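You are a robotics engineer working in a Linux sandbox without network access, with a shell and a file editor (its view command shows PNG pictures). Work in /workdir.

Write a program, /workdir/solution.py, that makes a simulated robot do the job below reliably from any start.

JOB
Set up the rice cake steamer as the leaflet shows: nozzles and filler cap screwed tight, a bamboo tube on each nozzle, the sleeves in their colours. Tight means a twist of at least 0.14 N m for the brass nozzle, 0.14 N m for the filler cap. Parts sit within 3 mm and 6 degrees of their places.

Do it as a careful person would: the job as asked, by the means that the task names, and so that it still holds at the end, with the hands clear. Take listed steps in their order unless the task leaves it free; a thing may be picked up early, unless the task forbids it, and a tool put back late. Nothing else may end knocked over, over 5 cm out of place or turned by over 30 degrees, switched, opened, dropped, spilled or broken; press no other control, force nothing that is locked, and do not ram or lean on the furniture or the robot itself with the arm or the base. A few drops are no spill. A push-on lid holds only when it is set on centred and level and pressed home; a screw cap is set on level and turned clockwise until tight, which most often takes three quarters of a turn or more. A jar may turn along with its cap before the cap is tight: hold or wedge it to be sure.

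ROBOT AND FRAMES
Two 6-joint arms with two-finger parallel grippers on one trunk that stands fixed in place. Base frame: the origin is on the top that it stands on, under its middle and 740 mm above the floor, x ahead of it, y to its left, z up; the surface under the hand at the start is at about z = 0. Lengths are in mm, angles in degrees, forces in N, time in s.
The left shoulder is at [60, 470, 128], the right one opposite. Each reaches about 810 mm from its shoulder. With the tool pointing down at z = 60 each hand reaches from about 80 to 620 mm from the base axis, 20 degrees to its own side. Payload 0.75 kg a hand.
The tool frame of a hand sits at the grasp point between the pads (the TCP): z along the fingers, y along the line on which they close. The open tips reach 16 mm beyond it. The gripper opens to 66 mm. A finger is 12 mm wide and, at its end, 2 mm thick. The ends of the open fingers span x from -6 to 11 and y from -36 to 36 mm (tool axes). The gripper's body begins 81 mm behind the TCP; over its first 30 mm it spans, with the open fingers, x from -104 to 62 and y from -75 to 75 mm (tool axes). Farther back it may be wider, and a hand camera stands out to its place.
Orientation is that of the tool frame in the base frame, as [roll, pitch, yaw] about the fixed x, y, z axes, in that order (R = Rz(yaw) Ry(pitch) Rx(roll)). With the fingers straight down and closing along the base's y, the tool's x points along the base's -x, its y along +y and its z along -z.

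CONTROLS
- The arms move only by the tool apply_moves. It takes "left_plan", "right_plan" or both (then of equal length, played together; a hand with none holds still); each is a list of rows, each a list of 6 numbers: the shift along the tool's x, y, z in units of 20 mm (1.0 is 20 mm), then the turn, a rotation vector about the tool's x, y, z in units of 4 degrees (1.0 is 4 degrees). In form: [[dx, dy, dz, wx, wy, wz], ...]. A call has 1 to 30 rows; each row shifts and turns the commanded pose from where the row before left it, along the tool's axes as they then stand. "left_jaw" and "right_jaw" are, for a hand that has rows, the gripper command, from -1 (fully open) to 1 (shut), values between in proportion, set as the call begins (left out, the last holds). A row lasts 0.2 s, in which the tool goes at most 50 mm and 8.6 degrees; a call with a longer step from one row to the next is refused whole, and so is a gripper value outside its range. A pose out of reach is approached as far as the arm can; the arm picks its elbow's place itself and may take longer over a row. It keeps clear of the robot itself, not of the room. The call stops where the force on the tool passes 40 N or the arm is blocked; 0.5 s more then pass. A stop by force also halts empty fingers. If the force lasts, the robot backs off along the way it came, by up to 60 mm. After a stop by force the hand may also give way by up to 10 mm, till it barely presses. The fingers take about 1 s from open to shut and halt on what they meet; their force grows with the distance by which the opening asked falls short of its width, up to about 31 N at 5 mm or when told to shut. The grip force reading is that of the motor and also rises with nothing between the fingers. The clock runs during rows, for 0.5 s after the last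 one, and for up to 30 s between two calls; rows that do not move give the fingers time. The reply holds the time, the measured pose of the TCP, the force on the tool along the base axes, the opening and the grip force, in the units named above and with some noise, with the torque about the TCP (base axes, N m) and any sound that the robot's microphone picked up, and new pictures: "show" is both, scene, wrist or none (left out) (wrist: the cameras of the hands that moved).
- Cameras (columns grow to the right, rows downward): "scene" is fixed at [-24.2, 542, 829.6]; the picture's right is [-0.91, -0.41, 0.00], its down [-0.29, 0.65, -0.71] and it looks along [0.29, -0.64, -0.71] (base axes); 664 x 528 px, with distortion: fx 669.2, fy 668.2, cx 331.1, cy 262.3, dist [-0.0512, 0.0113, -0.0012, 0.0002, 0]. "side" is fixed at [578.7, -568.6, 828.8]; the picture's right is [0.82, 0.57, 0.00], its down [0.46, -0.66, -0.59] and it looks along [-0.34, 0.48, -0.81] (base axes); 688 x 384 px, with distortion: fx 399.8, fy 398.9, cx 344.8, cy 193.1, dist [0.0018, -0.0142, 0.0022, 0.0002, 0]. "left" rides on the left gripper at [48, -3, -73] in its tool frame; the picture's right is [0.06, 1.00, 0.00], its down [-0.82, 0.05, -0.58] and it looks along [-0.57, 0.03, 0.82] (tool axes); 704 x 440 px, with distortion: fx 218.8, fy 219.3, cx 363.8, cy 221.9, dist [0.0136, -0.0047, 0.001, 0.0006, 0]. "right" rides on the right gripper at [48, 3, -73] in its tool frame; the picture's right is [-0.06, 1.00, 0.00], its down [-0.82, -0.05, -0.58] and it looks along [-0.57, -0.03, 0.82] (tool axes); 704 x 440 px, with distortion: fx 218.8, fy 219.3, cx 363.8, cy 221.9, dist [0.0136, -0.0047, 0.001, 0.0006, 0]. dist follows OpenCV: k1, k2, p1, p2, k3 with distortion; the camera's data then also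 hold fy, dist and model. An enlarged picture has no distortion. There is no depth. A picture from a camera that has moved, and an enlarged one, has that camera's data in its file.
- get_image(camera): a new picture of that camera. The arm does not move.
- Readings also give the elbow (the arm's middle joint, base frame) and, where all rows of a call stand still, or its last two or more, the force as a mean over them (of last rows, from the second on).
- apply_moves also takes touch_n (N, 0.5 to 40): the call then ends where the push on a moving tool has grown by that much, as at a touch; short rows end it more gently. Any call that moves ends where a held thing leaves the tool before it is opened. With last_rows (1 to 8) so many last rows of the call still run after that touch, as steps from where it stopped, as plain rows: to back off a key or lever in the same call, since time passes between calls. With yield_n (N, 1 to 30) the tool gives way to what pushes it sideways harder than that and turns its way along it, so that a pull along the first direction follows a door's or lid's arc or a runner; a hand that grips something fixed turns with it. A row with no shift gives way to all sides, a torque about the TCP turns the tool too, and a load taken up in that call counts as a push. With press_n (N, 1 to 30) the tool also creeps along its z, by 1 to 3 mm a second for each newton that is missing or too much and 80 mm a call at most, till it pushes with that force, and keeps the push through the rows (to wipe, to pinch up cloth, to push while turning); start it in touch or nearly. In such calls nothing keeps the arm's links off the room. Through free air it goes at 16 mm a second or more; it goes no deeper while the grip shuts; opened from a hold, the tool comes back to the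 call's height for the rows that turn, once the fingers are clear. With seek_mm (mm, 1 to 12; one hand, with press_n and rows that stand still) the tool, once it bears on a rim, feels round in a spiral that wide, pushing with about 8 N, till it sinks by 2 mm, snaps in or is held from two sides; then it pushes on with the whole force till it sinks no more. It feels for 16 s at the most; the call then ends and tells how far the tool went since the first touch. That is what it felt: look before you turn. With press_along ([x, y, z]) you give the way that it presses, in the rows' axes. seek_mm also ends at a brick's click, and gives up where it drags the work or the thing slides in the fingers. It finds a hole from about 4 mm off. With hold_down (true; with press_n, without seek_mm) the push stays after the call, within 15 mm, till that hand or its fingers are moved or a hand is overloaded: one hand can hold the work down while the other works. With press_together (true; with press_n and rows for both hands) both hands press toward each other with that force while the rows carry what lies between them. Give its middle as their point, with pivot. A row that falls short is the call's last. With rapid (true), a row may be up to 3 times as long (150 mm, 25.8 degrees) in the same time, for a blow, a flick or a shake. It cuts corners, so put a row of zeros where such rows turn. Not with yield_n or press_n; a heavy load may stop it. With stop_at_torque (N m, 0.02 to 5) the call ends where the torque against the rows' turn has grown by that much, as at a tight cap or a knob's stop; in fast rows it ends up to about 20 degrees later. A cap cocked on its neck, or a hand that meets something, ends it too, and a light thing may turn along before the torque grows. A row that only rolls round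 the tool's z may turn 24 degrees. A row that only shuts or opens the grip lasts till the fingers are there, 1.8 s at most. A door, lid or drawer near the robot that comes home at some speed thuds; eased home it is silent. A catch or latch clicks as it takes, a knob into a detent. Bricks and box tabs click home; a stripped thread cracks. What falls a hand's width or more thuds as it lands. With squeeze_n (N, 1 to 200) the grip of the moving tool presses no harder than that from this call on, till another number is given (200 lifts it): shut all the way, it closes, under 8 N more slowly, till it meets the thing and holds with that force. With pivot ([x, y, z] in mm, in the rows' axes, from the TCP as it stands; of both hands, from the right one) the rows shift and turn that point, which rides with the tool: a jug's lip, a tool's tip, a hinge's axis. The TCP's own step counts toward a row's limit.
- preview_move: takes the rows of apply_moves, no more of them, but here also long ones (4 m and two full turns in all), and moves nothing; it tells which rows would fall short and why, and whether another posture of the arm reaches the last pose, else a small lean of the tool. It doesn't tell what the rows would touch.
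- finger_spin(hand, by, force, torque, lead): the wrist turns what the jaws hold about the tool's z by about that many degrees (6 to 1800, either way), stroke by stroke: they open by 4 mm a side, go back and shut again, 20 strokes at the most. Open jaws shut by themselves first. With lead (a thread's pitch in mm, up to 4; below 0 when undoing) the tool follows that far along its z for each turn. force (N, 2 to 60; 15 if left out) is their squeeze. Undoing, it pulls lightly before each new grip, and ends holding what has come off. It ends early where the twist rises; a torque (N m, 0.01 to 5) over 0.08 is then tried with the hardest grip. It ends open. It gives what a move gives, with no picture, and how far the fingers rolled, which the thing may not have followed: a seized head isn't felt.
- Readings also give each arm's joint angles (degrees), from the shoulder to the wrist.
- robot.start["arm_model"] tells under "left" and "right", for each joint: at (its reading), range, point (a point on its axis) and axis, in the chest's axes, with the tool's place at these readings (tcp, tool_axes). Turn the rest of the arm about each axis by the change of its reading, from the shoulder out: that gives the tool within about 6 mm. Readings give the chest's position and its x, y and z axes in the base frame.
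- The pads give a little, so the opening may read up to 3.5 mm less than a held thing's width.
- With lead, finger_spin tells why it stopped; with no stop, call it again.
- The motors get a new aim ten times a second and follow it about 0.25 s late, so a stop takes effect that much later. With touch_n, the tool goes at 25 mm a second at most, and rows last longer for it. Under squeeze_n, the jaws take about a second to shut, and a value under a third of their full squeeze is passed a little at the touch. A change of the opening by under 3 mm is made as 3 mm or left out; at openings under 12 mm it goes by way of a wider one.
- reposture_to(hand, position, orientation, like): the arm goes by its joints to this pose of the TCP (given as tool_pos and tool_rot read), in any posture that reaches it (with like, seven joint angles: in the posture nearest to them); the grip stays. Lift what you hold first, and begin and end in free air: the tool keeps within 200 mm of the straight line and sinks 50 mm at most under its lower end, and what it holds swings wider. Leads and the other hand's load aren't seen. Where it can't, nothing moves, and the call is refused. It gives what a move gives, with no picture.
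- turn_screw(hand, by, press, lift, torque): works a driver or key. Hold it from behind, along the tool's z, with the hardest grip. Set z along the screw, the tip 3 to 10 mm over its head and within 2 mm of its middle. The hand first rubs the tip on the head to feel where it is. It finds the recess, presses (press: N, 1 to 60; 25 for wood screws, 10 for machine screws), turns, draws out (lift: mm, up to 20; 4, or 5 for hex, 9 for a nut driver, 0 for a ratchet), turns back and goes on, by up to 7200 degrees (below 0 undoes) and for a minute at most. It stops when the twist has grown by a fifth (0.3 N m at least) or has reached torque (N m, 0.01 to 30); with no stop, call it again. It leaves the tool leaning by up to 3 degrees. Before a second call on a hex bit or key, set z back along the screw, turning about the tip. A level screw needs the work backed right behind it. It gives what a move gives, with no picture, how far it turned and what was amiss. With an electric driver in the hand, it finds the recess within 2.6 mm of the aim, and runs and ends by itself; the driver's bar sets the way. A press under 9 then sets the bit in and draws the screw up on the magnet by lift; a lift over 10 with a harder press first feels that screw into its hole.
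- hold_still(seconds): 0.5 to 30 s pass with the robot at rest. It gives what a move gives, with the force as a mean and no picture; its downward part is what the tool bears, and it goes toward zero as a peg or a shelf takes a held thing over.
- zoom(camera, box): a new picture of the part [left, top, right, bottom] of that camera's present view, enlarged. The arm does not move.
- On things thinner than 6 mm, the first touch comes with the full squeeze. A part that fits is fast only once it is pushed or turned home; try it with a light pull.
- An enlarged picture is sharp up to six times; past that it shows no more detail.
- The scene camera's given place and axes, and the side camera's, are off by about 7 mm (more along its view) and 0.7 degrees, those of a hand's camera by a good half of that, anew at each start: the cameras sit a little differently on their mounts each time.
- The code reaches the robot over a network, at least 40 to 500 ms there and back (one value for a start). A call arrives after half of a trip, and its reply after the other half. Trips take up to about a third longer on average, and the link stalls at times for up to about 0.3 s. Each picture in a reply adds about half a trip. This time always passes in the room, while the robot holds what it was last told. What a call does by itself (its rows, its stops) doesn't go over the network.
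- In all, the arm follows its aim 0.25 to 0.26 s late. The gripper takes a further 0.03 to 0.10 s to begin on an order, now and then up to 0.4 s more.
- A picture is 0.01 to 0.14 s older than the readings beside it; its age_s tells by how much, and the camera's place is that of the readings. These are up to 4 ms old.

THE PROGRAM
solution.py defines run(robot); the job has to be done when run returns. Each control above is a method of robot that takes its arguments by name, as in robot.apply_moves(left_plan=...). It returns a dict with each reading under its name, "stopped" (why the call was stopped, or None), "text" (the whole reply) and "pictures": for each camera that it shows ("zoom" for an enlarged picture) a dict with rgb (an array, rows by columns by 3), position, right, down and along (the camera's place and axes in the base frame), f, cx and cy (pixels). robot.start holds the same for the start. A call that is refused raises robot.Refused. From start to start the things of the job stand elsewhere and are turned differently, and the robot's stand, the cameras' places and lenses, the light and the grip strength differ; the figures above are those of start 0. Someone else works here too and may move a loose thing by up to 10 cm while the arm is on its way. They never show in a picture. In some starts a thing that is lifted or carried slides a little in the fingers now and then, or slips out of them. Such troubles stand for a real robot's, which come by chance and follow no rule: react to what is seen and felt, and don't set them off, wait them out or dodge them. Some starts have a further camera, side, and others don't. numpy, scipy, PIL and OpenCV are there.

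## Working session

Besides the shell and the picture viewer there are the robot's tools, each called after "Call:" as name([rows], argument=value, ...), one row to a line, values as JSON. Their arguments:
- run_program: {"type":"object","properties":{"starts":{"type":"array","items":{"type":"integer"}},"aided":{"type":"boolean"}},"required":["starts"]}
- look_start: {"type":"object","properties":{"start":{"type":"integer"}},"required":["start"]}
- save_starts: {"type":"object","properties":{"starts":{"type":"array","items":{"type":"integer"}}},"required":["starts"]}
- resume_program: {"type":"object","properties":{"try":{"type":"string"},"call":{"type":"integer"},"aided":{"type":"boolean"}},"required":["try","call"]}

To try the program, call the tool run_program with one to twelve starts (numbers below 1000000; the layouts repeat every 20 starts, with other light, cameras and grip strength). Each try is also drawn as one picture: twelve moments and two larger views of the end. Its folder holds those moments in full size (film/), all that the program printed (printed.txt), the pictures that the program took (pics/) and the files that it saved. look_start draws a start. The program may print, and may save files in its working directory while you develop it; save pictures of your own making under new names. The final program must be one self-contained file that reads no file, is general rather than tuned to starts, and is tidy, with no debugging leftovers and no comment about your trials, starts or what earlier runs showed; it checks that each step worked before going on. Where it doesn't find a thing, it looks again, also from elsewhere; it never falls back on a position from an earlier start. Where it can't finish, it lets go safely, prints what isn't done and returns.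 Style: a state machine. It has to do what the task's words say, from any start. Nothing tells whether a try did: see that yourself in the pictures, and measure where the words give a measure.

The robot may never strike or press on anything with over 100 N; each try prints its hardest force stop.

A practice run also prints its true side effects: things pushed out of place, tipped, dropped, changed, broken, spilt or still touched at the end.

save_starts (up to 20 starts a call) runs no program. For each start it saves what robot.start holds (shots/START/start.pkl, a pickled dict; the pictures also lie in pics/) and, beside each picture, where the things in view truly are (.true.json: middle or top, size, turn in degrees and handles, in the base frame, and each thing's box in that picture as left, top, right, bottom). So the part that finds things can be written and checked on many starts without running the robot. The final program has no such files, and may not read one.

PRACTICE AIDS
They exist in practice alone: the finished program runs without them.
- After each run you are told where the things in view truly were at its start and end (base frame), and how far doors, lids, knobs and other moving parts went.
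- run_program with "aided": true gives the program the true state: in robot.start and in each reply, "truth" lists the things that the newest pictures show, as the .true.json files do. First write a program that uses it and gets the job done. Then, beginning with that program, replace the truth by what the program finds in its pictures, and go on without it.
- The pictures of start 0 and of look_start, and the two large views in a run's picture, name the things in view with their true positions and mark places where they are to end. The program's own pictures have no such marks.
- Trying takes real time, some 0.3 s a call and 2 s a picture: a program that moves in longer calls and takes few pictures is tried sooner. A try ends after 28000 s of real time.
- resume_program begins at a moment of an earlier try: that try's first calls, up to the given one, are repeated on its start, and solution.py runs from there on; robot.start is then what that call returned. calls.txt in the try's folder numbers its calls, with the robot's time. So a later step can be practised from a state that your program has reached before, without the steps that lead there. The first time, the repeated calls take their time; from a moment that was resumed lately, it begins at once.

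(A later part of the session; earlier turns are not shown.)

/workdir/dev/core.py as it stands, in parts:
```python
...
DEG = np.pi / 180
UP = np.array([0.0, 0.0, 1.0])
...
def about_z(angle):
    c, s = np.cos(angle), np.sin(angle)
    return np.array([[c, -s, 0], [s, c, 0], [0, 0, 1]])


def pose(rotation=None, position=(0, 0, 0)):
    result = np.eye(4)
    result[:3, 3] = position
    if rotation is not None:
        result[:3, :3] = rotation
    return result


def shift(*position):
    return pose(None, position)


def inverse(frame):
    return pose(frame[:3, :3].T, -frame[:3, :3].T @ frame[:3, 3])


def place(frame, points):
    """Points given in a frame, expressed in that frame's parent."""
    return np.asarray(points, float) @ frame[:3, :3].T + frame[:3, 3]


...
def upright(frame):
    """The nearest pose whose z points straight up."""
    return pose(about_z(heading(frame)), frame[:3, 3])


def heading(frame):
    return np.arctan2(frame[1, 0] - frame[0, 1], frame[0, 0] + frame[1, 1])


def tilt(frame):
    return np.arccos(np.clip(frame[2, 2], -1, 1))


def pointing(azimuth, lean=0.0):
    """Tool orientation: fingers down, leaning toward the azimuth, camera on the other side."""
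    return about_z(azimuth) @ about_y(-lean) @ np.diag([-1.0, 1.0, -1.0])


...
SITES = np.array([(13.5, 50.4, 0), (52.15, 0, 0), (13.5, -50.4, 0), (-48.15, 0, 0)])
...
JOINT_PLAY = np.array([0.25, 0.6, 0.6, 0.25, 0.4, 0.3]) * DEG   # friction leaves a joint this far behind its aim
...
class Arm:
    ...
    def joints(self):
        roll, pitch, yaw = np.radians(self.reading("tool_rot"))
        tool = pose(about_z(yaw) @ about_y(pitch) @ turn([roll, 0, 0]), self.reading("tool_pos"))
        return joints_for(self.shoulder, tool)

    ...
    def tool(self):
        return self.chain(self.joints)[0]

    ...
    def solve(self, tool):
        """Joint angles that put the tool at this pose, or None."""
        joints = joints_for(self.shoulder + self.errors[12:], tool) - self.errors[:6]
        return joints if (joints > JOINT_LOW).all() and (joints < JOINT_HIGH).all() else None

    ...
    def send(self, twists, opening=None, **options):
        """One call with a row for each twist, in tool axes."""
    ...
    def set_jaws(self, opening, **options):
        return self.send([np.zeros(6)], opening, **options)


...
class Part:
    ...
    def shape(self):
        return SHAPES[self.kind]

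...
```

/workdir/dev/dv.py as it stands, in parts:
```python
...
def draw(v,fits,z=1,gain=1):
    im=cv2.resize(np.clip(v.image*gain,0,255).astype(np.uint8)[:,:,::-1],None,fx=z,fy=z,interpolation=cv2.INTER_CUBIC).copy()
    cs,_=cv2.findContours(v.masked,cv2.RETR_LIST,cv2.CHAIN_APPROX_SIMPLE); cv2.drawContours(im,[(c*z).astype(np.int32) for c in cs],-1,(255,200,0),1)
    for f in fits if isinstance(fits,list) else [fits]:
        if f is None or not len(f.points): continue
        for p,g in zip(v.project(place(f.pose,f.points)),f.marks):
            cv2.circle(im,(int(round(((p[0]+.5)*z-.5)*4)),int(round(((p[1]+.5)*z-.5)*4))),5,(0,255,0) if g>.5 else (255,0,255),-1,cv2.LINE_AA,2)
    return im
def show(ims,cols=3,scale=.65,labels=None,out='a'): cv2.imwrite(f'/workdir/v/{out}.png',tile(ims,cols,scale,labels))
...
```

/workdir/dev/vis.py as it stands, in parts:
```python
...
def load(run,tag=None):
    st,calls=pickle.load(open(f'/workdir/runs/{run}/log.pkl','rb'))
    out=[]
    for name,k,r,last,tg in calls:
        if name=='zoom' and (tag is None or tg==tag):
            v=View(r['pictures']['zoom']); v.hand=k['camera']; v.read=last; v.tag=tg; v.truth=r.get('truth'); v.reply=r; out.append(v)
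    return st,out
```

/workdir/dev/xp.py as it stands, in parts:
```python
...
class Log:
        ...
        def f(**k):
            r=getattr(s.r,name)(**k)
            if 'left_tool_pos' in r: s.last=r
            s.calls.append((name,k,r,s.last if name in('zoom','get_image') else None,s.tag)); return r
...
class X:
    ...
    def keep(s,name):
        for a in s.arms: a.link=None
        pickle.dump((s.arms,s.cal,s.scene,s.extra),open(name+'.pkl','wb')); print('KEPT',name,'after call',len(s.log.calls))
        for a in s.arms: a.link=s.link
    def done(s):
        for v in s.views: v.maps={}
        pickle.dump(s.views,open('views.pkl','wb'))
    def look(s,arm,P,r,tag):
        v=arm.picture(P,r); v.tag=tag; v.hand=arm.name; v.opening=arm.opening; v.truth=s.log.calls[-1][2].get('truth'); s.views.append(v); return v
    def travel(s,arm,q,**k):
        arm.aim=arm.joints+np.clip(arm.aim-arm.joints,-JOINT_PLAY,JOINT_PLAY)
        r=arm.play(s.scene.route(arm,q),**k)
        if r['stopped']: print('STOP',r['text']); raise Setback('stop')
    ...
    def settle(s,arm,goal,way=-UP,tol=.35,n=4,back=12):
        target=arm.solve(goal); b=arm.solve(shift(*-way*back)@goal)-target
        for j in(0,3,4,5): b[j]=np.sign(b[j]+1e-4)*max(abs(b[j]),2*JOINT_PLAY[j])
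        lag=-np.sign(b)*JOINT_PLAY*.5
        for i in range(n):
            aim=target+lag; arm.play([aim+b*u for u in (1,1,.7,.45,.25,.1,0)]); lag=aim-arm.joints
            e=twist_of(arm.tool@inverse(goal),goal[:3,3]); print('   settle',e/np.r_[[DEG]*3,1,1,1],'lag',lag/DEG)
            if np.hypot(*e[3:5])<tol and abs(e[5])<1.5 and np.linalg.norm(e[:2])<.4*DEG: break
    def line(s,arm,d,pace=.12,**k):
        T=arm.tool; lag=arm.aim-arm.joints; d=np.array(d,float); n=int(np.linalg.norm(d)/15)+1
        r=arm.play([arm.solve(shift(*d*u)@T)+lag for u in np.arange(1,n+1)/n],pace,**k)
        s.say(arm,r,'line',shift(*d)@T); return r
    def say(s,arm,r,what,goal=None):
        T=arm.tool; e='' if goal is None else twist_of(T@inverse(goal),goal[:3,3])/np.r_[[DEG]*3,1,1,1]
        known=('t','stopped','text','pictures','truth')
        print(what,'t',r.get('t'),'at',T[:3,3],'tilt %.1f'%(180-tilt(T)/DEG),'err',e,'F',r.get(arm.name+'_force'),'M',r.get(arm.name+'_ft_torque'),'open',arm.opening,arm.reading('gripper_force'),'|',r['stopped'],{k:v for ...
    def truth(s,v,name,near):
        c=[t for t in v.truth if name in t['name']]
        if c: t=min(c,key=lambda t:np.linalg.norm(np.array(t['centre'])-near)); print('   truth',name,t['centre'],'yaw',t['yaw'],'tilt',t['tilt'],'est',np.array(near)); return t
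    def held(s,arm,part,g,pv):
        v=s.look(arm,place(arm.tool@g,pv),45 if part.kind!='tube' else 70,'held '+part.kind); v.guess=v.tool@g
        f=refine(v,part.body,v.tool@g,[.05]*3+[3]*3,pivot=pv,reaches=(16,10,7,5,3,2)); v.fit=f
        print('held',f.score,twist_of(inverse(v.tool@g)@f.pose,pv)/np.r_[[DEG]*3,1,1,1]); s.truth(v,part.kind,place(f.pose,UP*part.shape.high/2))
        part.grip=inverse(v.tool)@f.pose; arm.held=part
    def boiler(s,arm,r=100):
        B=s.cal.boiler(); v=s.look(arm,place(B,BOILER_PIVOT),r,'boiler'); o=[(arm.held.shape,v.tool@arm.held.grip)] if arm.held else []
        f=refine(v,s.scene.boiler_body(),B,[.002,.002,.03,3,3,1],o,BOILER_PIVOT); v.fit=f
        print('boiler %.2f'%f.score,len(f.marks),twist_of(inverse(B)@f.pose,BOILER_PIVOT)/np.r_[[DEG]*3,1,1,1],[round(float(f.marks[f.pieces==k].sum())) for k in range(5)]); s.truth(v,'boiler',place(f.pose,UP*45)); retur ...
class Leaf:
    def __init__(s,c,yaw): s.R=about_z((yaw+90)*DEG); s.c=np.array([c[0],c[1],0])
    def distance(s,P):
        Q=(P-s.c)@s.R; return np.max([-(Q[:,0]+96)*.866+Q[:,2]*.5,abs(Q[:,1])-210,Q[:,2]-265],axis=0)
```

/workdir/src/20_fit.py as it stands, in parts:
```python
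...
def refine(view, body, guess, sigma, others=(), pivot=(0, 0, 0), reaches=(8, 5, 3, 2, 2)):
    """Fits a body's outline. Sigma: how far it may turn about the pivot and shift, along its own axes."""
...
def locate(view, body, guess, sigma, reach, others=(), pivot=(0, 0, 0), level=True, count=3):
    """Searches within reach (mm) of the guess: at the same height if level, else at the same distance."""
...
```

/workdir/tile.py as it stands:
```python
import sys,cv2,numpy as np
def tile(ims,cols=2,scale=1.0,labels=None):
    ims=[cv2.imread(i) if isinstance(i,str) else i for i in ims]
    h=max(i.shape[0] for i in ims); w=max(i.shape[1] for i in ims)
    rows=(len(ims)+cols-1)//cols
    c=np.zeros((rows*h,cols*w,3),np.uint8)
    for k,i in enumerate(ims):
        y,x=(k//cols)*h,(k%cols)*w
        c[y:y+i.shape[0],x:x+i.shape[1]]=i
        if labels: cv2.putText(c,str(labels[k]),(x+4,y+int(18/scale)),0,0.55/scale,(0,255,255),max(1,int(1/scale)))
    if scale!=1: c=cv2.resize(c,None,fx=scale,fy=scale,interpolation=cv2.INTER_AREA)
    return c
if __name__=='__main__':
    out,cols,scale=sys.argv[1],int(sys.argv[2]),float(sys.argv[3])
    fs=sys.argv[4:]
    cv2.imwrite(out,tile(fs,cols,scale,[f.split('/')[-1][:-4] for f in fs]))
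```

```bash
cd /workdir && head -12 runs/008_start3/printed.txt | cut -c1-220; tail -6 runs/008_start3/calls.txt; cat > solution.py <<'E'
import sys; sys.path.insert(0,'/workdir/dev')
from xp import *
def run(robot):
    x=X(robot,'/workdir/runs/008_start3/on.pkl'); L,R=x.arms
    def roll(a,n=1,**k):
        r=L.send([np.r_[0,0,a*DEG/n,0,0,0]]*n,**k); T=L.tool
        print('roll',a,'t',r['t'],'q6 %.1f'%(L.joints[5]/DEG),T[:3,3],'Mz %.2f'%(np.array(r['left_ft_torque'])@T[:3,2]),r['left_force'],L.opening,r['stopped'])
        return r
    try:
        cap=L.held
        for s in range(3):
            while L.joints[5]<140*DEG:
                r=roll(24,3,stop_at_torque=.25)
                if r['stopped']: break
            v=x.look(L,place(L.tool,[0,0,10]),45,'c'); x.truth(v,'cap',L.tool[:3,3]); x.truth(v,'boiler',L.tool[:3,3])
            if r['stopped']: break
            L.set_jaws(48); roll(-240,10); L.set_jaws(0); x.keep('regrip%d'%s)
        x.keep('tight')
        for i in range(3): roll(0,3)
        for i in range(4): roll(2,1)
        v=x.look(L,place(L.tool,[0,0,10]),45,'c'); x.truth(v,'cap',L.tool[:3,3]); x.truth(v,'boiler',L.tool[:3,3])
    finally: x.done()
E
```

```text
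held 0.885664362034875 [ 0.43 -1.2   0.01 -0.77  0.66 -0.66]
   truth cap [325.0, 272.0, 72.0] yaw -95.0 tilt 2 est [324.43 269.5   71.95]
boiler 0.90 138 [ 0.02  0.   -0.02 -0.02  0.41  0.29] [60, 0, 33, 21, 11]
   truth boiler [248.0, -5.0, 45.0] yaw -92.0 tilt 0 est [243.91  -5.75  45.29]
   settle [-0.15 -1.    0.22  3.8  -1.58  3.99] lag [-0.13  0.19  1.25 -1.05 -0.6   0.51]
   settle [ 0.33  0.32 -0.08 -1.68  0.26 -1.24] lag [-0.03 -0.    1.33 -0.84 -0.9   0.49]
   settle [ 0.19 -0.06 -0.09  0.62 -0.16 -1.33] lag [-0.05 -0.24  1.48 -0.95 -0.97  0.4 ]
   settle [ 0.28 -0.09  0.11 -0.18 -0.26 -0.83] lag [ 0.05 -0.5   1.74 -1.12 -1.22  0.65]
boiler 0.96 129 [ 0.    0.02 -0.08  0.14  0.5  -0.07] [58, 0, 32, 33, 0]
   truth boiler [248.0, -5.0, 45.0] yaw -92.0 tilt 0 est [244.07  -5.68  44.93]
KEPT over after call 8
line t 66.2 at [198.62  -4.67 113.8 ] tilt 1.2 err [-0.22 -0.02 -0.   -0.   -0.2   2.  ] F [1.6, -5.1, 4.1] M [0.34, 0.0, 0.01] open 36.9 27.7 | None {"left joints allow a turn about the tool's z of": [220.0, -120.0]}
44 67.9 s apply_moves
45 68.8 s apply_moves
46 70.4 s apply_moves
47 70.5 s zoom
48 101.6 s finger_spin
49 101.7 s zoom
```

Call:
resume_program(try="008_start3", call=47, aided=true)

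```text
start 3: the program ran to its end; ended at 132 s after 49 calls; force stops 0; side effects: bumbong cap is still touched; picture: runs/009_start3/film.png
truly, at the start (base frame, mm): steamer boiler middle [248.0, -5.0, 45.0], turned -92.0 degrees; bamboo tube middle [198.0, -281.0, 59.0], turned -129.0 degrees; red rattan sleeve middle [255.0, -213.0, 24.0], turned -88.0 degrees; bamboo tube middle [257.0, -293.0, 59.0], turned -88.0 degrees; yellow rattan sleeve middle [345.0, -210.0, 24.0], turned -88.0 degrees; bamboo tube middle [347.0, -290.0, 59.0], turned -88.0 degrees; green rattan sleeve middle [56.0, -234.0, 20.0], turned 63.0 degrees; brass nozzle middle [168.0, 209.0, 22.0], turned -95.0 degrees; brass nozzle middle [224.0, 279.0, 22.0], turned -95.0 degrees; brass nozzle middle [277.0, 199.0, 22.0], turned -95.0 degrees; filler cap middle [329.0, 270.0, 14.0], turned -95.0 degrees; rice cake steamer leaflet middle [531.0, 22.0, 133.0], turned -93.0 degrees; bamboo tray middle [256.0, -253.0, 9.0], turned -88.0 degrees; nozzle tray middle [241.0, 243.0, 7.0], turned -95.0 degrees
truly, at the end (base frame, mm): steamer boiler middle [247.0, -5.0, 45.0], turned -92.0 degrees; bamboo tube middle [198.0, -281.0, 59.0], turned -129.0 degrees; red rattan sleeve middle [255.0, -213.0, 24.0], turned -88.0 degrees; bamboo tube middle [257.0, -293.0, 59.0], turned -88.0 degrees; yellow rattan sleeve middle [345.0, -210.0, 24.0], turned -88.0 degrees; bamboo tube middle [347.0, -290.0, 59.0], turned -88.0 degrees; green rattan sleeve middle [56.0, -234.0, 20.0], turned 63.0 degrees; brass nozzle middle [168.0, 209.0, 22.0], turned -95.0 degrees; brass nozzle middle [224.0, 279.0, 22.0], turned -95.0 degrees; brass nozzle middle [277.0, 199.0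, 22.0], turned -95.0 degrees; filler cap middle [199.0, -3.0, 90.0], turned -48.0 degrees; nozzle tray middle [241.0, 243.0, 7.0], turned -95.0 degrees; bamboo tray middle [256.0, -253.0, 9.0], turned -88.0 degrees; rice cake steamer leaflet middle [531.0, 22.0, 133.0], turned -93.0 degrees
0.7, -3.0, 4.4] 36.3 None
roll 24 t 96.0 q6 90.8 [194.62  -4.26  96.18] Mz -0.06 [-1.8, 4.7, -0.4] 36.3 None
roll 24 t 97.4 q6 114.8 [194.42  -3.66  95.98] Mz -0.06 [0.4, -0.5, 3.3] 36.3 None
roll 24 t 98.6 q6 138.8 [194.63  -3.16  95.78] Mz -0.05 [-3.0, 7.7, -0.2] 36.3 None
roll 24 t 99.9 q6 162.9 [195.13  -2.86  95.68] Mz -0.02 [0.4, -3.2, 6.0] 36.3 None
   truth cap [199.0, -3.0, 91.0] yaw -155.0 tilt 0 est [195.13  -2.86  95.68]
   truth boiler [247.0, -5.0, 45.0] yaw -92.0 tilt 0 est [195.13  -2.86  95.68]
roll -240 t 104.6 q6 -76.4 [197.11  -4.97  96.89] Mz -0.05 [-0.8, -0.4, 1.3] 48.4 None
KEPT regrip1 after call 27
roll 24 t 106.9 q6 -53.2 [197.62  -4.38  96.79] Mz -0.04 [2.7, -8.8, 5.2] 36.3 None
roll 24 t 108.2 q6 -29.2 [197.21  -5.08  96.69] Mz 0.01 [-1.3, 1.1, 0.0] 36.3 None
roll 24 t 109.4 q6 -5.4 [196.51  -5.47  96.59] Mz -0.06 [-3.1, 6.0, 1.3] 36.3 None
roll 24 t 110.7 q6 18.7 [195.71  -5.46  96.48] Mz -0.06 [0.5, -3.9, 0.6] 36.0 None
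roll 24 t 111.9 q6 42.8 [195.11  -5.56  96.08] Mz -0.02 [0.0, -0.6, 1.5] 36.0 None
roll 24 t 113.1 q6 67.1 [194.31  -4.95  96.18] Mz -0.06 [-2.2, 2.7, 0.4] 36.0 None
roll 24 t 114.4 q6 90.6 [194.02  -4.25  96.08] Mz -0.09 [-4.0, 7.0, 0.2] 36.0 None
roll 24 t 115.6 q6 114.8 [194.03  -3.45  95.78] Mz -0.05 [-0.5, -5.8, 7.2] 36.0 None
roll 24 t 116.9 q6 138.8 [194.23  -2.96  95.78] Mz -0.07 [1.5, -4.9, 7.5] 36.0 None
roll 24 t 118.1 q6 162.6 [194.74  -2.46  95.58] Mz -0.05 [0.2, -5.5, 5.9] 36.0 None
   truth cap [199.0, -3.0, 90.0] yaw -39.0 tilt 0 est [194.74  -2.46  95.58]
   truth boiler [247.0, -5.0, 45.0] yaw -92.0 tilt 0 est [194.74  -2.46  95.58]
roll -240 t 122.9 q6 -76.3 [197.32  -3.68  95.59] Mz -0.01 [-0.8, 2.9, 0.1] 48.0 None
KEPT regrip2 after call 41
KEPT tight after call 41
roll 0 t 125.7 q6 -76.5 [197.23  -3.58  95.58] Mz -0.02 [2.7, -7.1, 5.8] 35.6 None
roll 0 t 126.9 q6 -76.5 [197.23  -3.58  95.58] Mz -0.03 [1.3, -6.9, 4.4] 35.6 None
roll 0 t 128.2 q6 -76.5 [197.23  -3.58  95.58] Mz -0.01 [1.6, -6.3, 4.8] 35.6 None
roll 2 t 129.1 q6 -75.0 [197.22  -3.58  95.59] Mz -0.08 [-2.0, 3.0, -0.3] 35.6 None
roll 2 t 129.9 q6 -73.4 [197.12  -3.68  95.59] Mz -0.08 [0.7, -3.3, 2.4] 35.6 None
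roll 2 t 130.8 q6 -71.3 [197.12  -3.68  95.59] Mz -0.02 [0.9, -5.3, 3.9] 35.6 None
roll 2 t 131.6 q6 -69.1 [197.12  -3.78  95.49] Mz -0.07 [1.7, -4.7, 3.6] 35.6 None
   truth cap [199.0, -3.0, 90.0] yaw -48.0 tilt 0 est [197.12  -3.78  95.49]
   truth boiler [247.0, -5.0, 45.0] yaw -92.0 tilt 0 est [197.12  -3.78  95.49]
```

```bash
cd /workdir && head -14 runs/009_start3/printed.txt | cut -c1-200
```

```text
roll 24 t 71.9 q6 -29.4 [199.1   -5.99 103.  ] Mz -0.02 [0.2, -1.9, 6.0] 36.9 None
roll 24 t 73.1 q6 -5.1 [197.7   -6.77 102.99] Mz -0.02 [0.9, -5.7, 9.3] 36.9 None
roll 24 t 74.4 q6 18.6 [196.19  -7.17 102.69] Mz -0.07 [-0.3, -1.5, 4.4] 36.9 None
roll 24 t 75.6 q6 42.5 [194.5   -6.75 102.29] Mz -0.08 [-1.0, 1.0, 6.3] 36.9 None
roll 24 t 76.9 q6 66.5 [193.3   -5.85 102.19] Mz -0.06 [-2.7, 3.2, 7.4] 36.9 None
roll 24 t 78.1 q6 90.6 [192.72  -4.64 101.98] Mz -0.11 [0.0, -4.7, 12.2] 36.9 None
roll 24 t 79.4 q6 114.5 [192.43  -2.74 101.58] Mz -0.10 [-1.1, -0.1, 11.0] 36.6 None
roll 24 t 80.6 q6 138.2 [192.94  -1.85 101.49] Mz -0.09 [-3.0, 6.7, 9.8] 36.6 None
roll 24 t 81.8 q6 162.7 [194.15  -1.65 100.98] Mz -0.06 [-2.1, 3.6, 10.9] 36.6 None
   truth cap [199.0, -4.0, 92.0] yaw 87.0 tilt 0 est [194.15  -1.65 100.98]
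   truth boiler [247.0, -5.0, 45.0] yaw -92.0 tilt 0 est [194.15  -1.65 100.98]
roll -240 t 86.2 q6 -76.3 [197.72  -3.68  96.79] Mz -0.02 [0.2, -0.4, 1.5] 47.7 None
KEPT regrip0 after call 13
roll 24 t 88.5 q6 -53.2 [197.41  -4.68  96.69] Mz -0.06 [-0.9, 1.9, 0.8] 36.6 None
```

```bash
cd /workdir && cat > solution.py <<'E'
import sys; sys.path.insert(0,'/workdir/dev')
from xp import *
def run(robot):
    x=X(robot,'/workdir/runs/009_start3/tight.pkl'); L,R=x.arms
    def roll(a,n=1,**k):
        r=L.send([np.r_[0,0,a*DEG/n,0,0,0]]*n,**k); T=L.tool
        print('roll',a,'q6 %.1f'%(L.joints[5]/DEG),T[:3,3].round(1),'Mz %.2f'%(np.array(r['left_ft_torque'])@T[:3,2]),L.opening,r['stopped'],r.get('sound',''),[k for k in r if not k.startswith(('left','right','chest','t','stopped','pictures'))])
        return r
    def tr():
        v=x.look(L,place(L.tool,[0,0,10]),45,'c'); print([(t['centre'],t['yaw']) for t in v.truth if t['name'] in('filler cap','steamer boiler')])
    try:
        cap=L.held
        for s in range(5):
            r=roll((165*DEG-L.joints[5])/DEG,30,stop_at_torque=.15); tr()
            if r['stopped']: break
            L.set_jaws(48); roll(-320,14); L.set_jaws(0)
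        x.keep('tight')
        for i in range(2): roll(0,3)
        for i in range(14):
            roll(2 if i<8 else 5,1)
            if i%4==3: tr()
        tr()
    finally: x.done()
E
tail -1 runs/009_start3/calls.txt
```

```text
96 131.8 s zoom
```

Call:
resume_program(try="009_start3", call=96, aided=true)

```text
start 3: the program ran to its end; ended at 164 s after 27 calls; force stops 0; side effects: bumbong cap is still touched; picture: runs/010_start3/film.png
truly, at the start (base frame, mm): steamer boiler middle [248.0, -5.0, 45.0], turned -92.0 degrees; bamboo tube middle [198.0, -281.0, 59.0], turned -129.0 degrees; red rattan sleeve middle [255.0, -213.0, 24.0], turned -88.0 degrees; bamboo tube middle [257.0, -293.0, 59.0], turned -88.0 degrees; yellow rattan sleeve middle [345.0, -210.0, 24.0], turned -88.0 degrees; bamboo tube middle [347.0, -290.0, 59.0], turned -88.0 degrees; green rattan sleeve middle [56.0, -234.0, 20.0], turned 63.0 degrees; brass nozzle middle [168.0, 209.0, 22.0], turned -95.0 degrees; brass nozzle middle [224.0, 279.0, 22.0], turned -95.0 degrees; brass nozzle middle [277.0, 199.0, 22.0], turned -95.0 degrees; filler cap middle [329.0, 270.0, 14.0], turned -95.0 degrees; rice cake steamer leaflet middle [531.0, 22.0, 133.0], turned -93.0 degrees; bamboo tray middle [256.0, -253.0, 9.0], turned -88.0 degrees; nozzle tray middle [241.0, 243.0, 7.0], turned -95.0 degrees
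truly, at the end (base frame, mm): steamer boiler middle [247.0, -5.0, 45.0], turned -93.0 degrees; bamboo tube middle [198.0, -281.0, 59.0], turned -129.0 degrees; red rattan sleeve middle [255.0, -213.0, 24.0], turned -88.0 degrees; bamboo tube middle [257.0, -293.0, 59.0], turned -88.0 degrees; yellow rattan sleeve middle [345.0, -210.0, 24.0], turned -88.0 degrees; bamboo tube middle [347.0, -290.0, 59.0], turned -88.0 degrees; green rattan sleeve middle [56.0, -234.0, 20.0], turned 63.0 degrees; brass nozzle middle [168.0, 209.0, 22.0], turned -95.0 degrees; brass nozzle middle [224.0, 279.0, 22.0], turned -95.0 degrees; brass nozzle middle [277.0, 199.0, 22.0], turned -95.0 degrees; filler cap middle [199.0, -2.0, 88.0], turned -56.0 degrees; nozzle tray middle [241.0, 243.0, 7.0], turned -95.0 degrees; bamboo tray middle [256.0, -253.0, 9.0], turned -88.0 degrees; rice cake steamer leaflet middle [531.0, 22.0, 133.0], turned -93.0 degrees
roll 233.97560122258466 q6 164.9 [194.9  -2.3  94.5] Mz -0.04 35.6 None  []
[([247.0, -5.0, 45.0], -93.0), ([199.0, -2.0, 88.0], 77.0)]
roll -320 q6 -154.5 [197.3  -2.6  94.9] Mz 0.03 47.7 None  []
roll 319.6582027168525 q6 -22.6 [195.2  -3.   94.5] Mz 0.25 36.9 stopped in row 14 (left hand): the torque grew by the amount asked; the commanded pose is now the measured one  []
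[([247.0, -5.0, 45.0], -93.0), ([199.0, -2.0, 88.0], -51.0)]
KEPT tight after call 7
roll 0 q6 -22.7 [195.2  -3.   94.5] Mz 0.26 36.9 None  []
roll 0 q6 -22.7 [195.2  -3.   94.5] Mz 0.28 36.9 None  []
roll 2 q6 -22.7 [195.2  -3.   94.5] Mz 0.04 36.9 None  []
roll 2 q6 -22.5 [195.2  -3.   94.5] Mz -0.31 36.9 None  []
roll 2 q6 -21.0 [195.2  -3.   94.5] Mz -0.29 36.9 None  []
roll 2 q6 -18.9 [195.2  -3.   94.5] Mz -0.26 36.9 None  []
[([247.0, -5.0, 45.0], -93.0), ([199.0, -2.0, 88.0], -55.0)]
roll 2 q6 -18.0 [195.2  -3.   94.5] Mz -0.49 36.9 None  []
roll 2 q6 -15.8 [195.3  -3.   94.5] Mz -0.47 36.9 None  []
roll 2 q6 -13.5 [195.3  -3.   94.5] Mz -0.46 36.9 None  []
roll 2 q6 -10.7 [195.3  -2.9  94.5] Mz -0.30 36.6 None  []
[([247.0, -5.0, 45.0], -93.0), ([199.0, -2.0, 88.0], -55.0)]
roll 5 q6 -6.2 [195.4  -2.9  94.5] Mz -0.36 36.0 None  []
roll 5 q6 -2.6 [195.4  -3.1  94.5] Mz -0.57 36.0 None  []
roll 5 q6 1.4 [195.2  -3.   94.5] Mz -0.78 36.0 None  []
roll 5 q6 7.0 [194.9  -2.   94.3] Mz -0.69 36.6 None  []
[([247.0, -5.0, 45.0], -93.0), ([199.0, -2.0, 88.0], -56.0)]
roll 5 q6 11.8 [195.2  -1.   94.4] Mz -0.70 36.9 None  []
roll 5 q6 17.7 [195.8   0.5  94.3] Mz -0.59 36.3 None  []
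[([247.0, -5.0, 45.0], -93.0), ([199.0, -2.0, 88.0], -56.0)]
```

```bash
cd /workdir
python3 - <<'E'
s=open('dev/xp.py').read()
s=s.replace("        for j in(0,3,4,5): b[j]=np.sign(b[j]+1e-4)*max(abs(b[j]),2*JOINT_PLAY[j])\n","        b=np.where(b>.5*JOINT_PLAY,1,-1)*np.maximum(abs(b),2.2*JOINT_PLAY)\n")
s=s.replace("class Leaf:",'''    def roll(s,arm,a,n=1,dz=0,**k):
        r=arm.send([np.r_[0,0,a*DEG/n,0,0,dz/n]]*n,**k); T=arm.tool; s.mz=np.array(r[arm.name+'_ft_torque'])@T[:3,2]
        print('roll %.0f'%a,'q6 %.1f'%(arm.joints[5]/DEG),T[:3,3].round(1),'Mz %.2f'%s.mz,arm.opening,(r['stopped'] or '')[:20],[(k,r[k]) for k in r if not k.startswith(('left','right','chest','t','stopped','pictures'))])
        return r
    def pick(s,arm,part,az,lean,h,x0,op):
        R=pointing(az*DEG,lean*DEG); pinch=np.array([x0,0,11.]); G=lambda:pose(R,part.pose[:3,3]+UP*h-R@pinch); up=part.shape.high-h
        s.travel(arm,arm.solve(shift(0,0,up+55)@G()),opening=op)
        v=s.look(arm,part.middle,part.shape.high/2+25,part.kind); f=locate(v,part.body,part.pose,[.003,.003,.001,20,20,.5],20); v.fit=f
        print(part.kind,'%.2f'%f.score); s.truth(v,part.kind,place(f.pose,UP*part.shape.high/2)); part.pose=upright(f.pose)
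        s.settle(arm,shift(0,0,up+14)@G(),tol=.6); s.line(arm,[0,0,G()[2,3]-arm.tool[2,3]],.15)
        r=arm.set_jaws(0); s.say(arm,r,'shut',G()); g=inverse(arm.tool)@pose(about_z(az*DEG),part.pose[:3,3]); g[1,3]-=place(g,UP*h)[1]
        s.line(arm,[0,0,15],.1); s.line(arm,[0,0,60],.3); s.held(arm,part,g,UP*h); part.h=h
    def over(s,arm,part,site,az,z):
        def goal(B,z):
            T=pose(pointing(az*DEG))@pose(about_z(heading(pose(pointing(0)).T@pose(pointing(0)))))
            return pose(about_z(az*DEG),place(B,SITES[site])*[1,1,0]+UP*z)@inverse(part.grip)
        B=s.cal.boiler(); s.travel(arm,arm.solve(goal(B,z+25))); B=s.boiler(arm); s.held(arm,part,part.grip,UP*part.h)
        s.settle(arm,goal(B,z)); s.B=B; s.extra['B']=B
    def where(s,arm,site):
        T=arm.tool@arm.held.grip; print('     part',T[:3,3]-place(s.extra['B'],SITES[site])*[1,1,0],'tilt %.1f'%(tilt(T)/DEG))
    def tr(s,arm,name):
        v=s.look(arm,place(arm.tool,[0,0,10]),60,'c'); P=arm.tool[:3,3]
        print('   TRUTH',[(t['centre'],t['yaw'],t['tilt']) for t in v.truth if t['name']=='steamer boiler' or name in t['name'] and np.linalg.norm((t['centre']-P)[:2])<35])
class Leaf:''')
s=s.replace("f=refine(v,part.body,v.tool@g,[.05]*3+[3]*3,","f=refine(v,part.body,v.tool@g,[.004]*3+[3,3,3],")
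open('dev/xp.py','w').write(s)
E
cat > solution.py <<'E'
import sys; sys.path.insert(0,'/workdir/dev')
from xp import *
def run(robot):
    x=X(robot,'/workdir/runs/010_start3/tight.pkl'); L,R=x.arms
    try:
        cap=L.held; L.aim=L.joints; L.set_jaws(50); x.line(L,[0,0,50],.3); cap.grip=None; cap.site=3; cap.seat=78.5; L.held=None
        N=[p for p in x.scene.parts if p.kind=='nozzle']
        for site,(n,az) in enumerate(zip(N,(-60,-100,-150))):
            x.pick(L,n,-60,0,10,.5,50); x.over(L,n,site,az,94); x.where(L,site)
            for i in range(3): x.line(L,[0,0,-4.5]); x.where(L,site)
            x.tr(L,'nozzle'); x.keep('on%d'%site)
            for s in range(6):
                a=(165*DEG-L.joints[5])/DEG; r=x.roll(L,a,int(a/12)+1,a/180,stop_at_torque=.12)
                if r['stopped']: break
                L.set_jaws(42); x.roll(L,-325,14); L.set_jaws(0)
            x.tr(L,'nozzle')
            for i in range(8):
                x.roll(L,1.5)
                if x.mz<-.33 and site: break
            if site==0:
                for i in range(5): x.roll(L,5)
            x.tr(L,'nozzle'); L.set_jaws(44); x.line(L,[0,0,60],.3); n.grip=None; n.site=site; n.seat=78.5; L.held=None; x.boiler(L); x.keep('done%d'%site)
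    finally: x.done()
E
tail -1 runs/010_start3/calls.txt
```

```text
123 164.0 s zoom
```

Call:
resume_program(try="010_start3", call=123, aided=true)

```text
start 3: the program ran to its end; ended at 432 s after 151 calls; force stops 0; side effects: none; picture: runs/011_start3/film.png
truly, at the start (base frame, mm): steamer boiler middle [248.0, -5.0, 45.0], turned -92.0 degrees; bamboo tube middle [198.0, -281.0, 59.0], turned -129.0 degrees; red rattan sleeve middle [255.0, -213.0, 24.0], turned -88.0 degrees; bamboo tube middle [257.0, -293.0, 59.0], turned -88.0 degrees; yellow rattan sleeve middle [345.0, -210.0, 24.0], turned -88.0 degrees; bamboo tube middle [347.0, -290.0, 59.0], turned -88.0 degrees; green rattan sleeve middle [56.0, -234.0, 20.0], turned 63.0 degrees; brass nozzle middle [168.0, 209.0, 22.0], turned -95.0 degrees; brass nozzle middle [224.0, 279.0, 22.0], turned -95.0 degrees; brass nozzle middle [277.0, 199.0, 22.0], turned -95.0 degrees; filler cap middle [329.0, 270.0, 14.0], turned -95.0 degrees; rice cake steamer leaflet middle [531.0, 22.0, 133.0], turned -93.0 degrees; bamboo tray middle [256.0, -253.0, 9.0], turned -88.0 degrees; nozzle tray middle [241.0, 243.0, 7.0], turned -95.0 degrees
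truly, at the end (base frame, mm): steamer boiler middle [247.0, -4.0, 45.0], turned -92.0 degrees; bamboo tube middle [198.0, -281.0, 59.0], turned -129.0 degrees; red rattan sleeve middle [255.0, -213.0, 24.0], turned -88.0 degrees; bamboo tube middle [257.0, -293.0, 59.0], turned -88.0 degrees; yellow rattan sleeve middle [345.0, -210.0, 24.0], turned -88.0 degrees; bamboo tube middle [347.0, -290.0, 59.0], turned -88.0 degrees; green rattan sleeve middle [56.0, -234.0, 20.0], turned 63.0 degrees; brass nozzle middle [262.0, 45.0, 99.0], turned 108.0 degrees; brass nozzle middle [299.0, -6.0, 100.0], turned -48.0 degrees; brass nozzle middle [258.0, -55.0, 96.0], turned -5.0 degrees; filler cap middle [199.0, -3.0, 88.0], turned -55.0 degrees; bamboo tray middle [256.0, -253.0, 9.0], turned -88.0 degrees; rice cake steamer leaflet middle [531.0, 22.0, 133.0], turned -93.0 degrees; nozzle tray middle [241.0, 243.0, 7.0], turned -95.0 degrees
353.9 at [254.33 -57.5  114.16] tilt 0.1 err [ 0.17  0.1  -0.01 -0.19  0.19 -1.1 ] F [9.0, -25.1, 2.9] M [0.28, 0.17, 0.04] open 31.3 28.4 | None {"left joints allow a turn about the tool's z of": [90.0, -250.0]}
     part [ 1.27  0.29 92.96] tilt 0.1
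line t 354.8 at [254.14 -57.01 108.16] tilt 0.2 err [-0.09 -0.05 -0.01 -0.19  0.49 -1.5 ] F [10.5, -27.5, 2.3] M [0.23, 0.15, 0.01] open 31.3 28.0 | None {"left joints allow a turn about the tool's z of": [90.0, -250.0]}
     part [ 1.1   0.75 86.96] tilt 0.2
line t 355.6 at [253.45 -56.81 107.67] tilt 0.5 err [-0.26 -0.15 -0.   -0.69  0.2   4.  ] F [6.3, -18.9, 3.7] M [0.33, 0.16, 0.01] open 31.3 27.8 | None {"left joints allow a turn about the tool's z of": [90.0, -250.0]}
     part [ 0.46  0.85 86.47] tilt 0.5
   TRUTH [([247.0, -4.0, 45.0], -92.0, 0), ([260.0, -55.0, 106.0], 175.0, 1)]
KEPT on2 after call 117
roll 85 q6 164.7 [253.9 -56.1 107.5] Mz -0.03 31.3  []
roll -325 q6 -159.4 [255.3 -56.7 109.7] Mz 0.02 42.5  []
roll 325 q6 164.6 [255.4 -56.9 107.7] Mz -0.07 31.0  []
roll -325 q6 -159.4 [255.1 -56.1 108.3] Mz 0.01 41.9  []
roll 325 q6 164.1 [254.9 -56.7 107.2] Mz -0.06 31.3  []
roll -325 q6 -159.8 [255.3 -55.6 103.3] Mz 0.03 42.5  []
roll 325 q6 164.5 [254.4 -55.8 102.9] Mz -0.05 31.3  []
roll -325 q6 -159.3 [255.  -56.4 102.8] Mz -0.02 42.2  []
roll 325 q6 164.3 [255.1 -57.  101.5] Mz -0.05 30.7  []
roll -325 q6 -159.9 [255.7 -57.  103. ] Mz 0.01 41.5  []
roll 325 q6 -25.8 [253.2 -54.7 101.9] Mz 0.27 30.7 stopped in row 13 (l []
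   TRUTH [([247.0, -4.0, 45.0], -92.0, 0), ([258.0, -55.0, 96.0], 2.0, 0)]
roll 2 q6 -25.9 [253.2 -54.7 101.9] Mz -0.02 30.7  []
roll 2 q6 -25.7 [253.2 -54.7 101.9] Mz -0.24 30.7  []
roll 2 q6 -25.2 [253.2 -54.7 101.9] Mz -0.29 30.7  []
roll 2 q6 -23.1 [253.3 -54.7 101.9] Mz -0.28 30.7  []
roll 2 q6 -22.0 [253.3 -54.6 101.9] Mz -0.30 30.7  []
roll 2 q6 -20.4 [253.3 -54.6 101.9] Mz -0.31 30.7  []
roll 2 q6 -18.8 [253.4 -54.6 101.9] Mz -0.31 30.7  []
roll 2 q6 -18.0 [253.4 -54.6 101.9] Mz -0.37 30.7  []
   TRUTH [([247.0, -4.0, 45.0], -92.0, 0), ([258.0, -55.0, 96.0], -5.0, 0)]
line t 431.6 at [252.5  -53.73 163.95] tilt 1.2 err [-0.47 -0.2  -0.1  -0.68  1.    2.18] F [-6.6, 19.5, -6.0] M [-0.27, -0.07, 0.01] open 43.7 0.2 | None {"left joints allow a turn about the tool's z of": [190.0, -160.0]}
boiler 0.65 269 [ 0.02  0.   -0.15 -1.42  0.75 -0.07] [51, 15, 29, 67, 13]
   truth boiler [247.0, -4.0, 45.0] yaw -92.0 tilt 0 est [242.53  -5.36  44.93]
KEPT done2 after call 151
```

```bash
cd /workdir && cut -c1-170 runs/011_start3/printed.txt | sed 's/| None.*//' | head -70
```

```text
line t 166.7 at [194.26  -1.01 131.08] tilt 1.8 err [  1.13   0.3   -0.15  -0.28   0.45 -13.  ] F [-0.2, -1.9, -6.4] M [-0.34, -0.02, -0.01] open 50.2 0.1 
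nozzle 0.83
   truth nozzle [168.0, 209.0, 22.0] yaw -95.0 tilt 0 est [165.82 208.    22.13]
   settle [-1.27 -0.5  -0.35  0.87 -2.42  4.68] lag [ 0.13  1.22  0.32  0.15  0.22 -0.2 ]
   settle [ 0.08  0.16  0.26 -0.1   0.29 -0.04] lag [ 0.05  1.19  0.35  0.29  0.09 -0.11]
line t 175.9 at [166.68 207.4   26.73] tilt 0.2 err [ 0.04 -0.05 -0.04  0.7  -0.49  1.6 ] F [0.6, -2.2, 5.4] M [0.28, 0.12, 0.05] open 50.2 0.0 
shut t 177.1 at [166.98 207.09  26.33] tilt 0.1 err [-0.06  0.01  0.21  0.9  -0.5   1.2 ] F [-1.0, 0.7, 7.0] M [-0.05, 0.01, 0.0] open 31.3 27.7 
line t 178.6 at [163.97 213.73  30.63] tilt 1.9 err [  1.8    0.68  -0.09  -3.     6.64 -10.7 ] F [-0.3, -0.4, -8.9] M [-0.29, -0.12, 0.02] open 31.3 28.0 
line t 180.2 at [163.1  213.96  89.91] tilt 1.9 err [-0.03  0.04  0.17 -0.88  0.23 -0.72] F [-0.5, -0.6, -8.5] M [-0.33, -0.06, 0.03] open 31.3 28.1 
held 0.8305254228566977 [ 0.   -0.07 -0.    0.86 -0.27 -0.34]
   truth nozzle [164.0, 216.0, 86.0] yaw -95.0 tilt 1 est [162.7  214.4   86.14]
boiler 0.83 103 [ 0.    0.01  0.77 -0.47 -0.56  0.23] [60, 2, 0, 0, 23]
   truth boiler [247.0, -5.0, 45.0] yaw -92.0 tilt 0 est [243.42  -6.72  45.23]
held 0.8231319325462443 [-0.01 -0.01 -0.    0.06 -0.02 -0.05]
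   truth nozzle [261.0, 47.0, 144.0] yaw -95.0 tilt 1 est [257.49  45.   144.05]
   settle [-0.63 -0.47 -0.42 -0.35 -0.02  5.94] lag [ 0.23  1.1   0.18 -0.04 -0.11 -0.13]
   settle [-0.12  0.05 -0.02 -1.26 -1.01  0.53] lag [ 0.38  1.1   0.27  0.07 -0.12 -0.02]
   settle [ 0.    0.24  0.08  0.15  0.18 -1.08] lag [ 0.26  1.01  0.22  0.29 -0.08 -0.1 ]
     part [ 0.06  0.18 92.93] tilt 0.2
line t 189.9 at [259.16  42.99 111.32] tilt 0.3 err [-0.    0.   -0.    0.2  -0.21  0.3 ] F [0.3, -2.9, 3.5] M [0.26, 0.18, 0.05] open 31.3 27.6 
     part [ 0.25 -0.03 88.72] tilt 0.2
line t 190.7 at [259.46  43.08 107.22] tilt 0.2 err [-0.09 -0.05 -0.01  0.3   0.09  0.4 ] F [0.5, -3.8, 7.0] M [0.36, 0.16, 0.04] open 31.3 27.7 
     part [ 0.57  0.03 84.62] tilt 0.2
line t 191.6 at [259.46  43.08 107.22] tilt 0.3 err [-0.17 -0.1  -0.   -0.   -0.    4.5 ] F [1.3, -5.7, 14.6] M [0.42, 0.15, 0.03] open 31.3 27.9 
     part [ 0.61 -0.04 84.62] tilt 0.3
   TRUTH [([247.0, -5.0, 45.0], -92.0, 0), ([262.0, 45.0, 103.0], -96.0, 0)]
KEPT on0 after call 21
roll 170 q6 164.2 [258.5  44.2 106.2] Mz -0.09 31.3  []
roll -325 q6 -159.2 [260.6  43.9  99. ] Mz 0.01 42.2  []
roll 325 q6 164.1 [259.   43.9  97. ] Mz -0.00 31.3  []
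roll -325 q6 -160.1 [260.   43.9  96.3] Mz 0.01 42.2  []
roll 325 q6 164.3 [259.3  43.5  94.4] Mz -0.11 31.0  []
roll -325 q6 -159.7 [259.5  43.2  93.3] Mz 0.03 42.2  []
roll 325 q6 -134.1 [259.1  43.2  93.2] Mz 0.01 30.4 stopped in row 3 (le []
   TRUTH [([247.0, -5.0, 45.0], -92.0, 0), ([262.0, 45.0, 99.0], 143.0, 0)]
roll 2 q6 -133.8 [259.1  43.1  93.2] Mz -0.08 30.4  []
roll 2 q6 -132.3 [259.1  43.2  93.2] Mz -0.14 30.4  []
roll 2 q6 -131.1 [259.1  43.2  93.2] Mz -0.14 30.4  []
roll 2 q6 -129.8 [259.1  43.2  93.2] Mz -0.14 30.4  []
roll 2 q6 -128.4 [259.1  43.2  93.2] Mz -0.19 30.4  []
roll 2 q6 -126.8 [259.1  43.2  93.2] Mz -0.19 30.4  []
roll 2 q6 -125.6 [259.1  43.2  93.2] Mz -0.23 30.4  []
roll 2 q6 -123.6 [259.1  43.2  93.2] Mz -0.17 30.4  []
roll 5 q6 -118.6 [259.1  43.2  93.2] Mz -0.15 30.4  []
roll 5 q6 -113.8 [259.1  43.3  93.2] Mz -0.16 30.4  []
roll 5 q6 -108.8 [259.1  43.3  93.2] Mz -0.09 30.4  []
roll 5 q6 -103.7 [259.1  43.3  93.2] Mz -0.12 30.4  []
roll 5 q6 -99.0 [259.1  43.3  93.2] Mz -0.17 30.4  []
   TRUTH [([247.0, -5.0, 45.0], -92.0, 0), ([262.0, 45.0, 99.0], 108.0, 0)]
line t 245.9 at [257.78  43.84 141.62] tilt 1.7 err [  0.9    0.44  -0.04  -0.19  -0.23 -11.99] F [0.3, -1.6, -6.4] M [-0.26, -0.16, -0.02] open 44.3 0.1 
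boiler 0.78 222 [-0.04  0.02 -0.16 -0.04 -0.27  0.51] [45, 58, 33, 32, 5]
   truth boiler [247.0, -5.0, 45.0] yaw -92.0 tilt 0 est [243.85  -6.47  45.51]
KEPT done0 after call 52
nozzle 0.81
   truth nozzle [224.0, 279.0, 22.0] yaw -95.0 tilt 0 est [223.4  277.4   22.63]
   settle [-1.   -0.15 -0.25  0.67 -0.37  2.99] lag [-0.36  1.09  0.18  0.78 -0.02 -0.95]
   settle [ 0.2  -0.04  0.06  0.88 -0.49  0.39] lag [-0.32  0.88  0.48  0.59 -0.24 -0.74]
   settle [-0.35  0.11 -0.05  0.47 -0.18 -0.12] lag [-0.61  0.91  0.42  0.96 -0.02 -1.3 ]
line t 260.0 at [224.55 277.3   26.15] tilt 0.4 err [-0.03  0.03  0.15  0.43  0.48  0.52] F [0.9, -0.4, 5.1] M [0.24, 0.17, -0.06] open 50.5 0.0 
shut t 261.0 at [223.95 277.1   25.35] tilt 0.4 err [-0.37  0.14 -0.2   0.3   0.1  -0.28] F [2.3, -3.8, 5.6] M [0.29, 0.24, -0.06] open 31.3 28.6 
line t 262.5 at [220.82 281.66  32.15] tilt 1.4 err [ 1.4   0.78  0.02 -3.13  4.56 -8.19] F [0.0, 0.4, -10.2] M [-0.3, -0.17, 0.07] open 31.3 27.2 
line t 264.1 at [219.72 282.94  91.74] tilt 1.3 err [-0.05 -0.09  0.07 -1.11  1.28 -0.41] F [1.2, -1.3, -8.5] M [-0.29, -0.14, 0.04] open 31.3 27.6 
held 0.8089879747120835 [-0.06 -0.04 -0.   -0.06 -0.32  0.  ]
   truth nozzle [220.0, 285.0, 88.0] yaw -95.0 tilt 1 est [218.99 283.34  89.36]
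boiler 0.69 191 [ 0.07 -0.05  0.96 -0.93 -0.11  0.21] [41, 71, 3, 1, 17]
   truth boiler [247.0, -5.0, 45.0] yaw -92.0 tilt 0 est [243.01  -6.21  45.21]
held 0.8593567352048095 [ 0.04  0.07  0.    0.15  0.01 -0.3 ]
   truth nozzle [300.0, -4.0, 141.0] yaw -135.0 tilt 1 est [296.05  -6.61 140.04]
   settle [-0.08 -0.56  0.26  2.44  0.16  3.38] lag [ 0.06  0.38  0.81 -0.34 -0.47  0.35]
   settle [-0.11  0.37 -0.05 -0.05  0.48 -0.74] lag [-0.1   0.43  0.57  0.04 -0.35  0.13]
```

```bash
cd /workdir
cat > dev/t1.py <<'E'
from dv import *
vs=pickle.load(open('runs/011_start3/views.pkl','rb'))
print([v.tag for v in vs])
show([draw(v,getattr(v,'fit',None),1,1.2) for v in (vs[0],vs[1],vs[2],vs[5],vs[-2],vs[-1])],2,1)
E
python3 dev/t1.py
```

```text
['nozzle', 'held nozzle', 'boiler', 'held nozzle', 'c', 'c', 'c', 'boiler', 'nozzle', 'held nozzle', 'boiler', 'held nozzle', 'c', 'c', 'c', 'boiler', 'nozzle', 'held nozzle', 'boiler', 'held nozzle', 'c', 'c', 'c', 'boiler']
```

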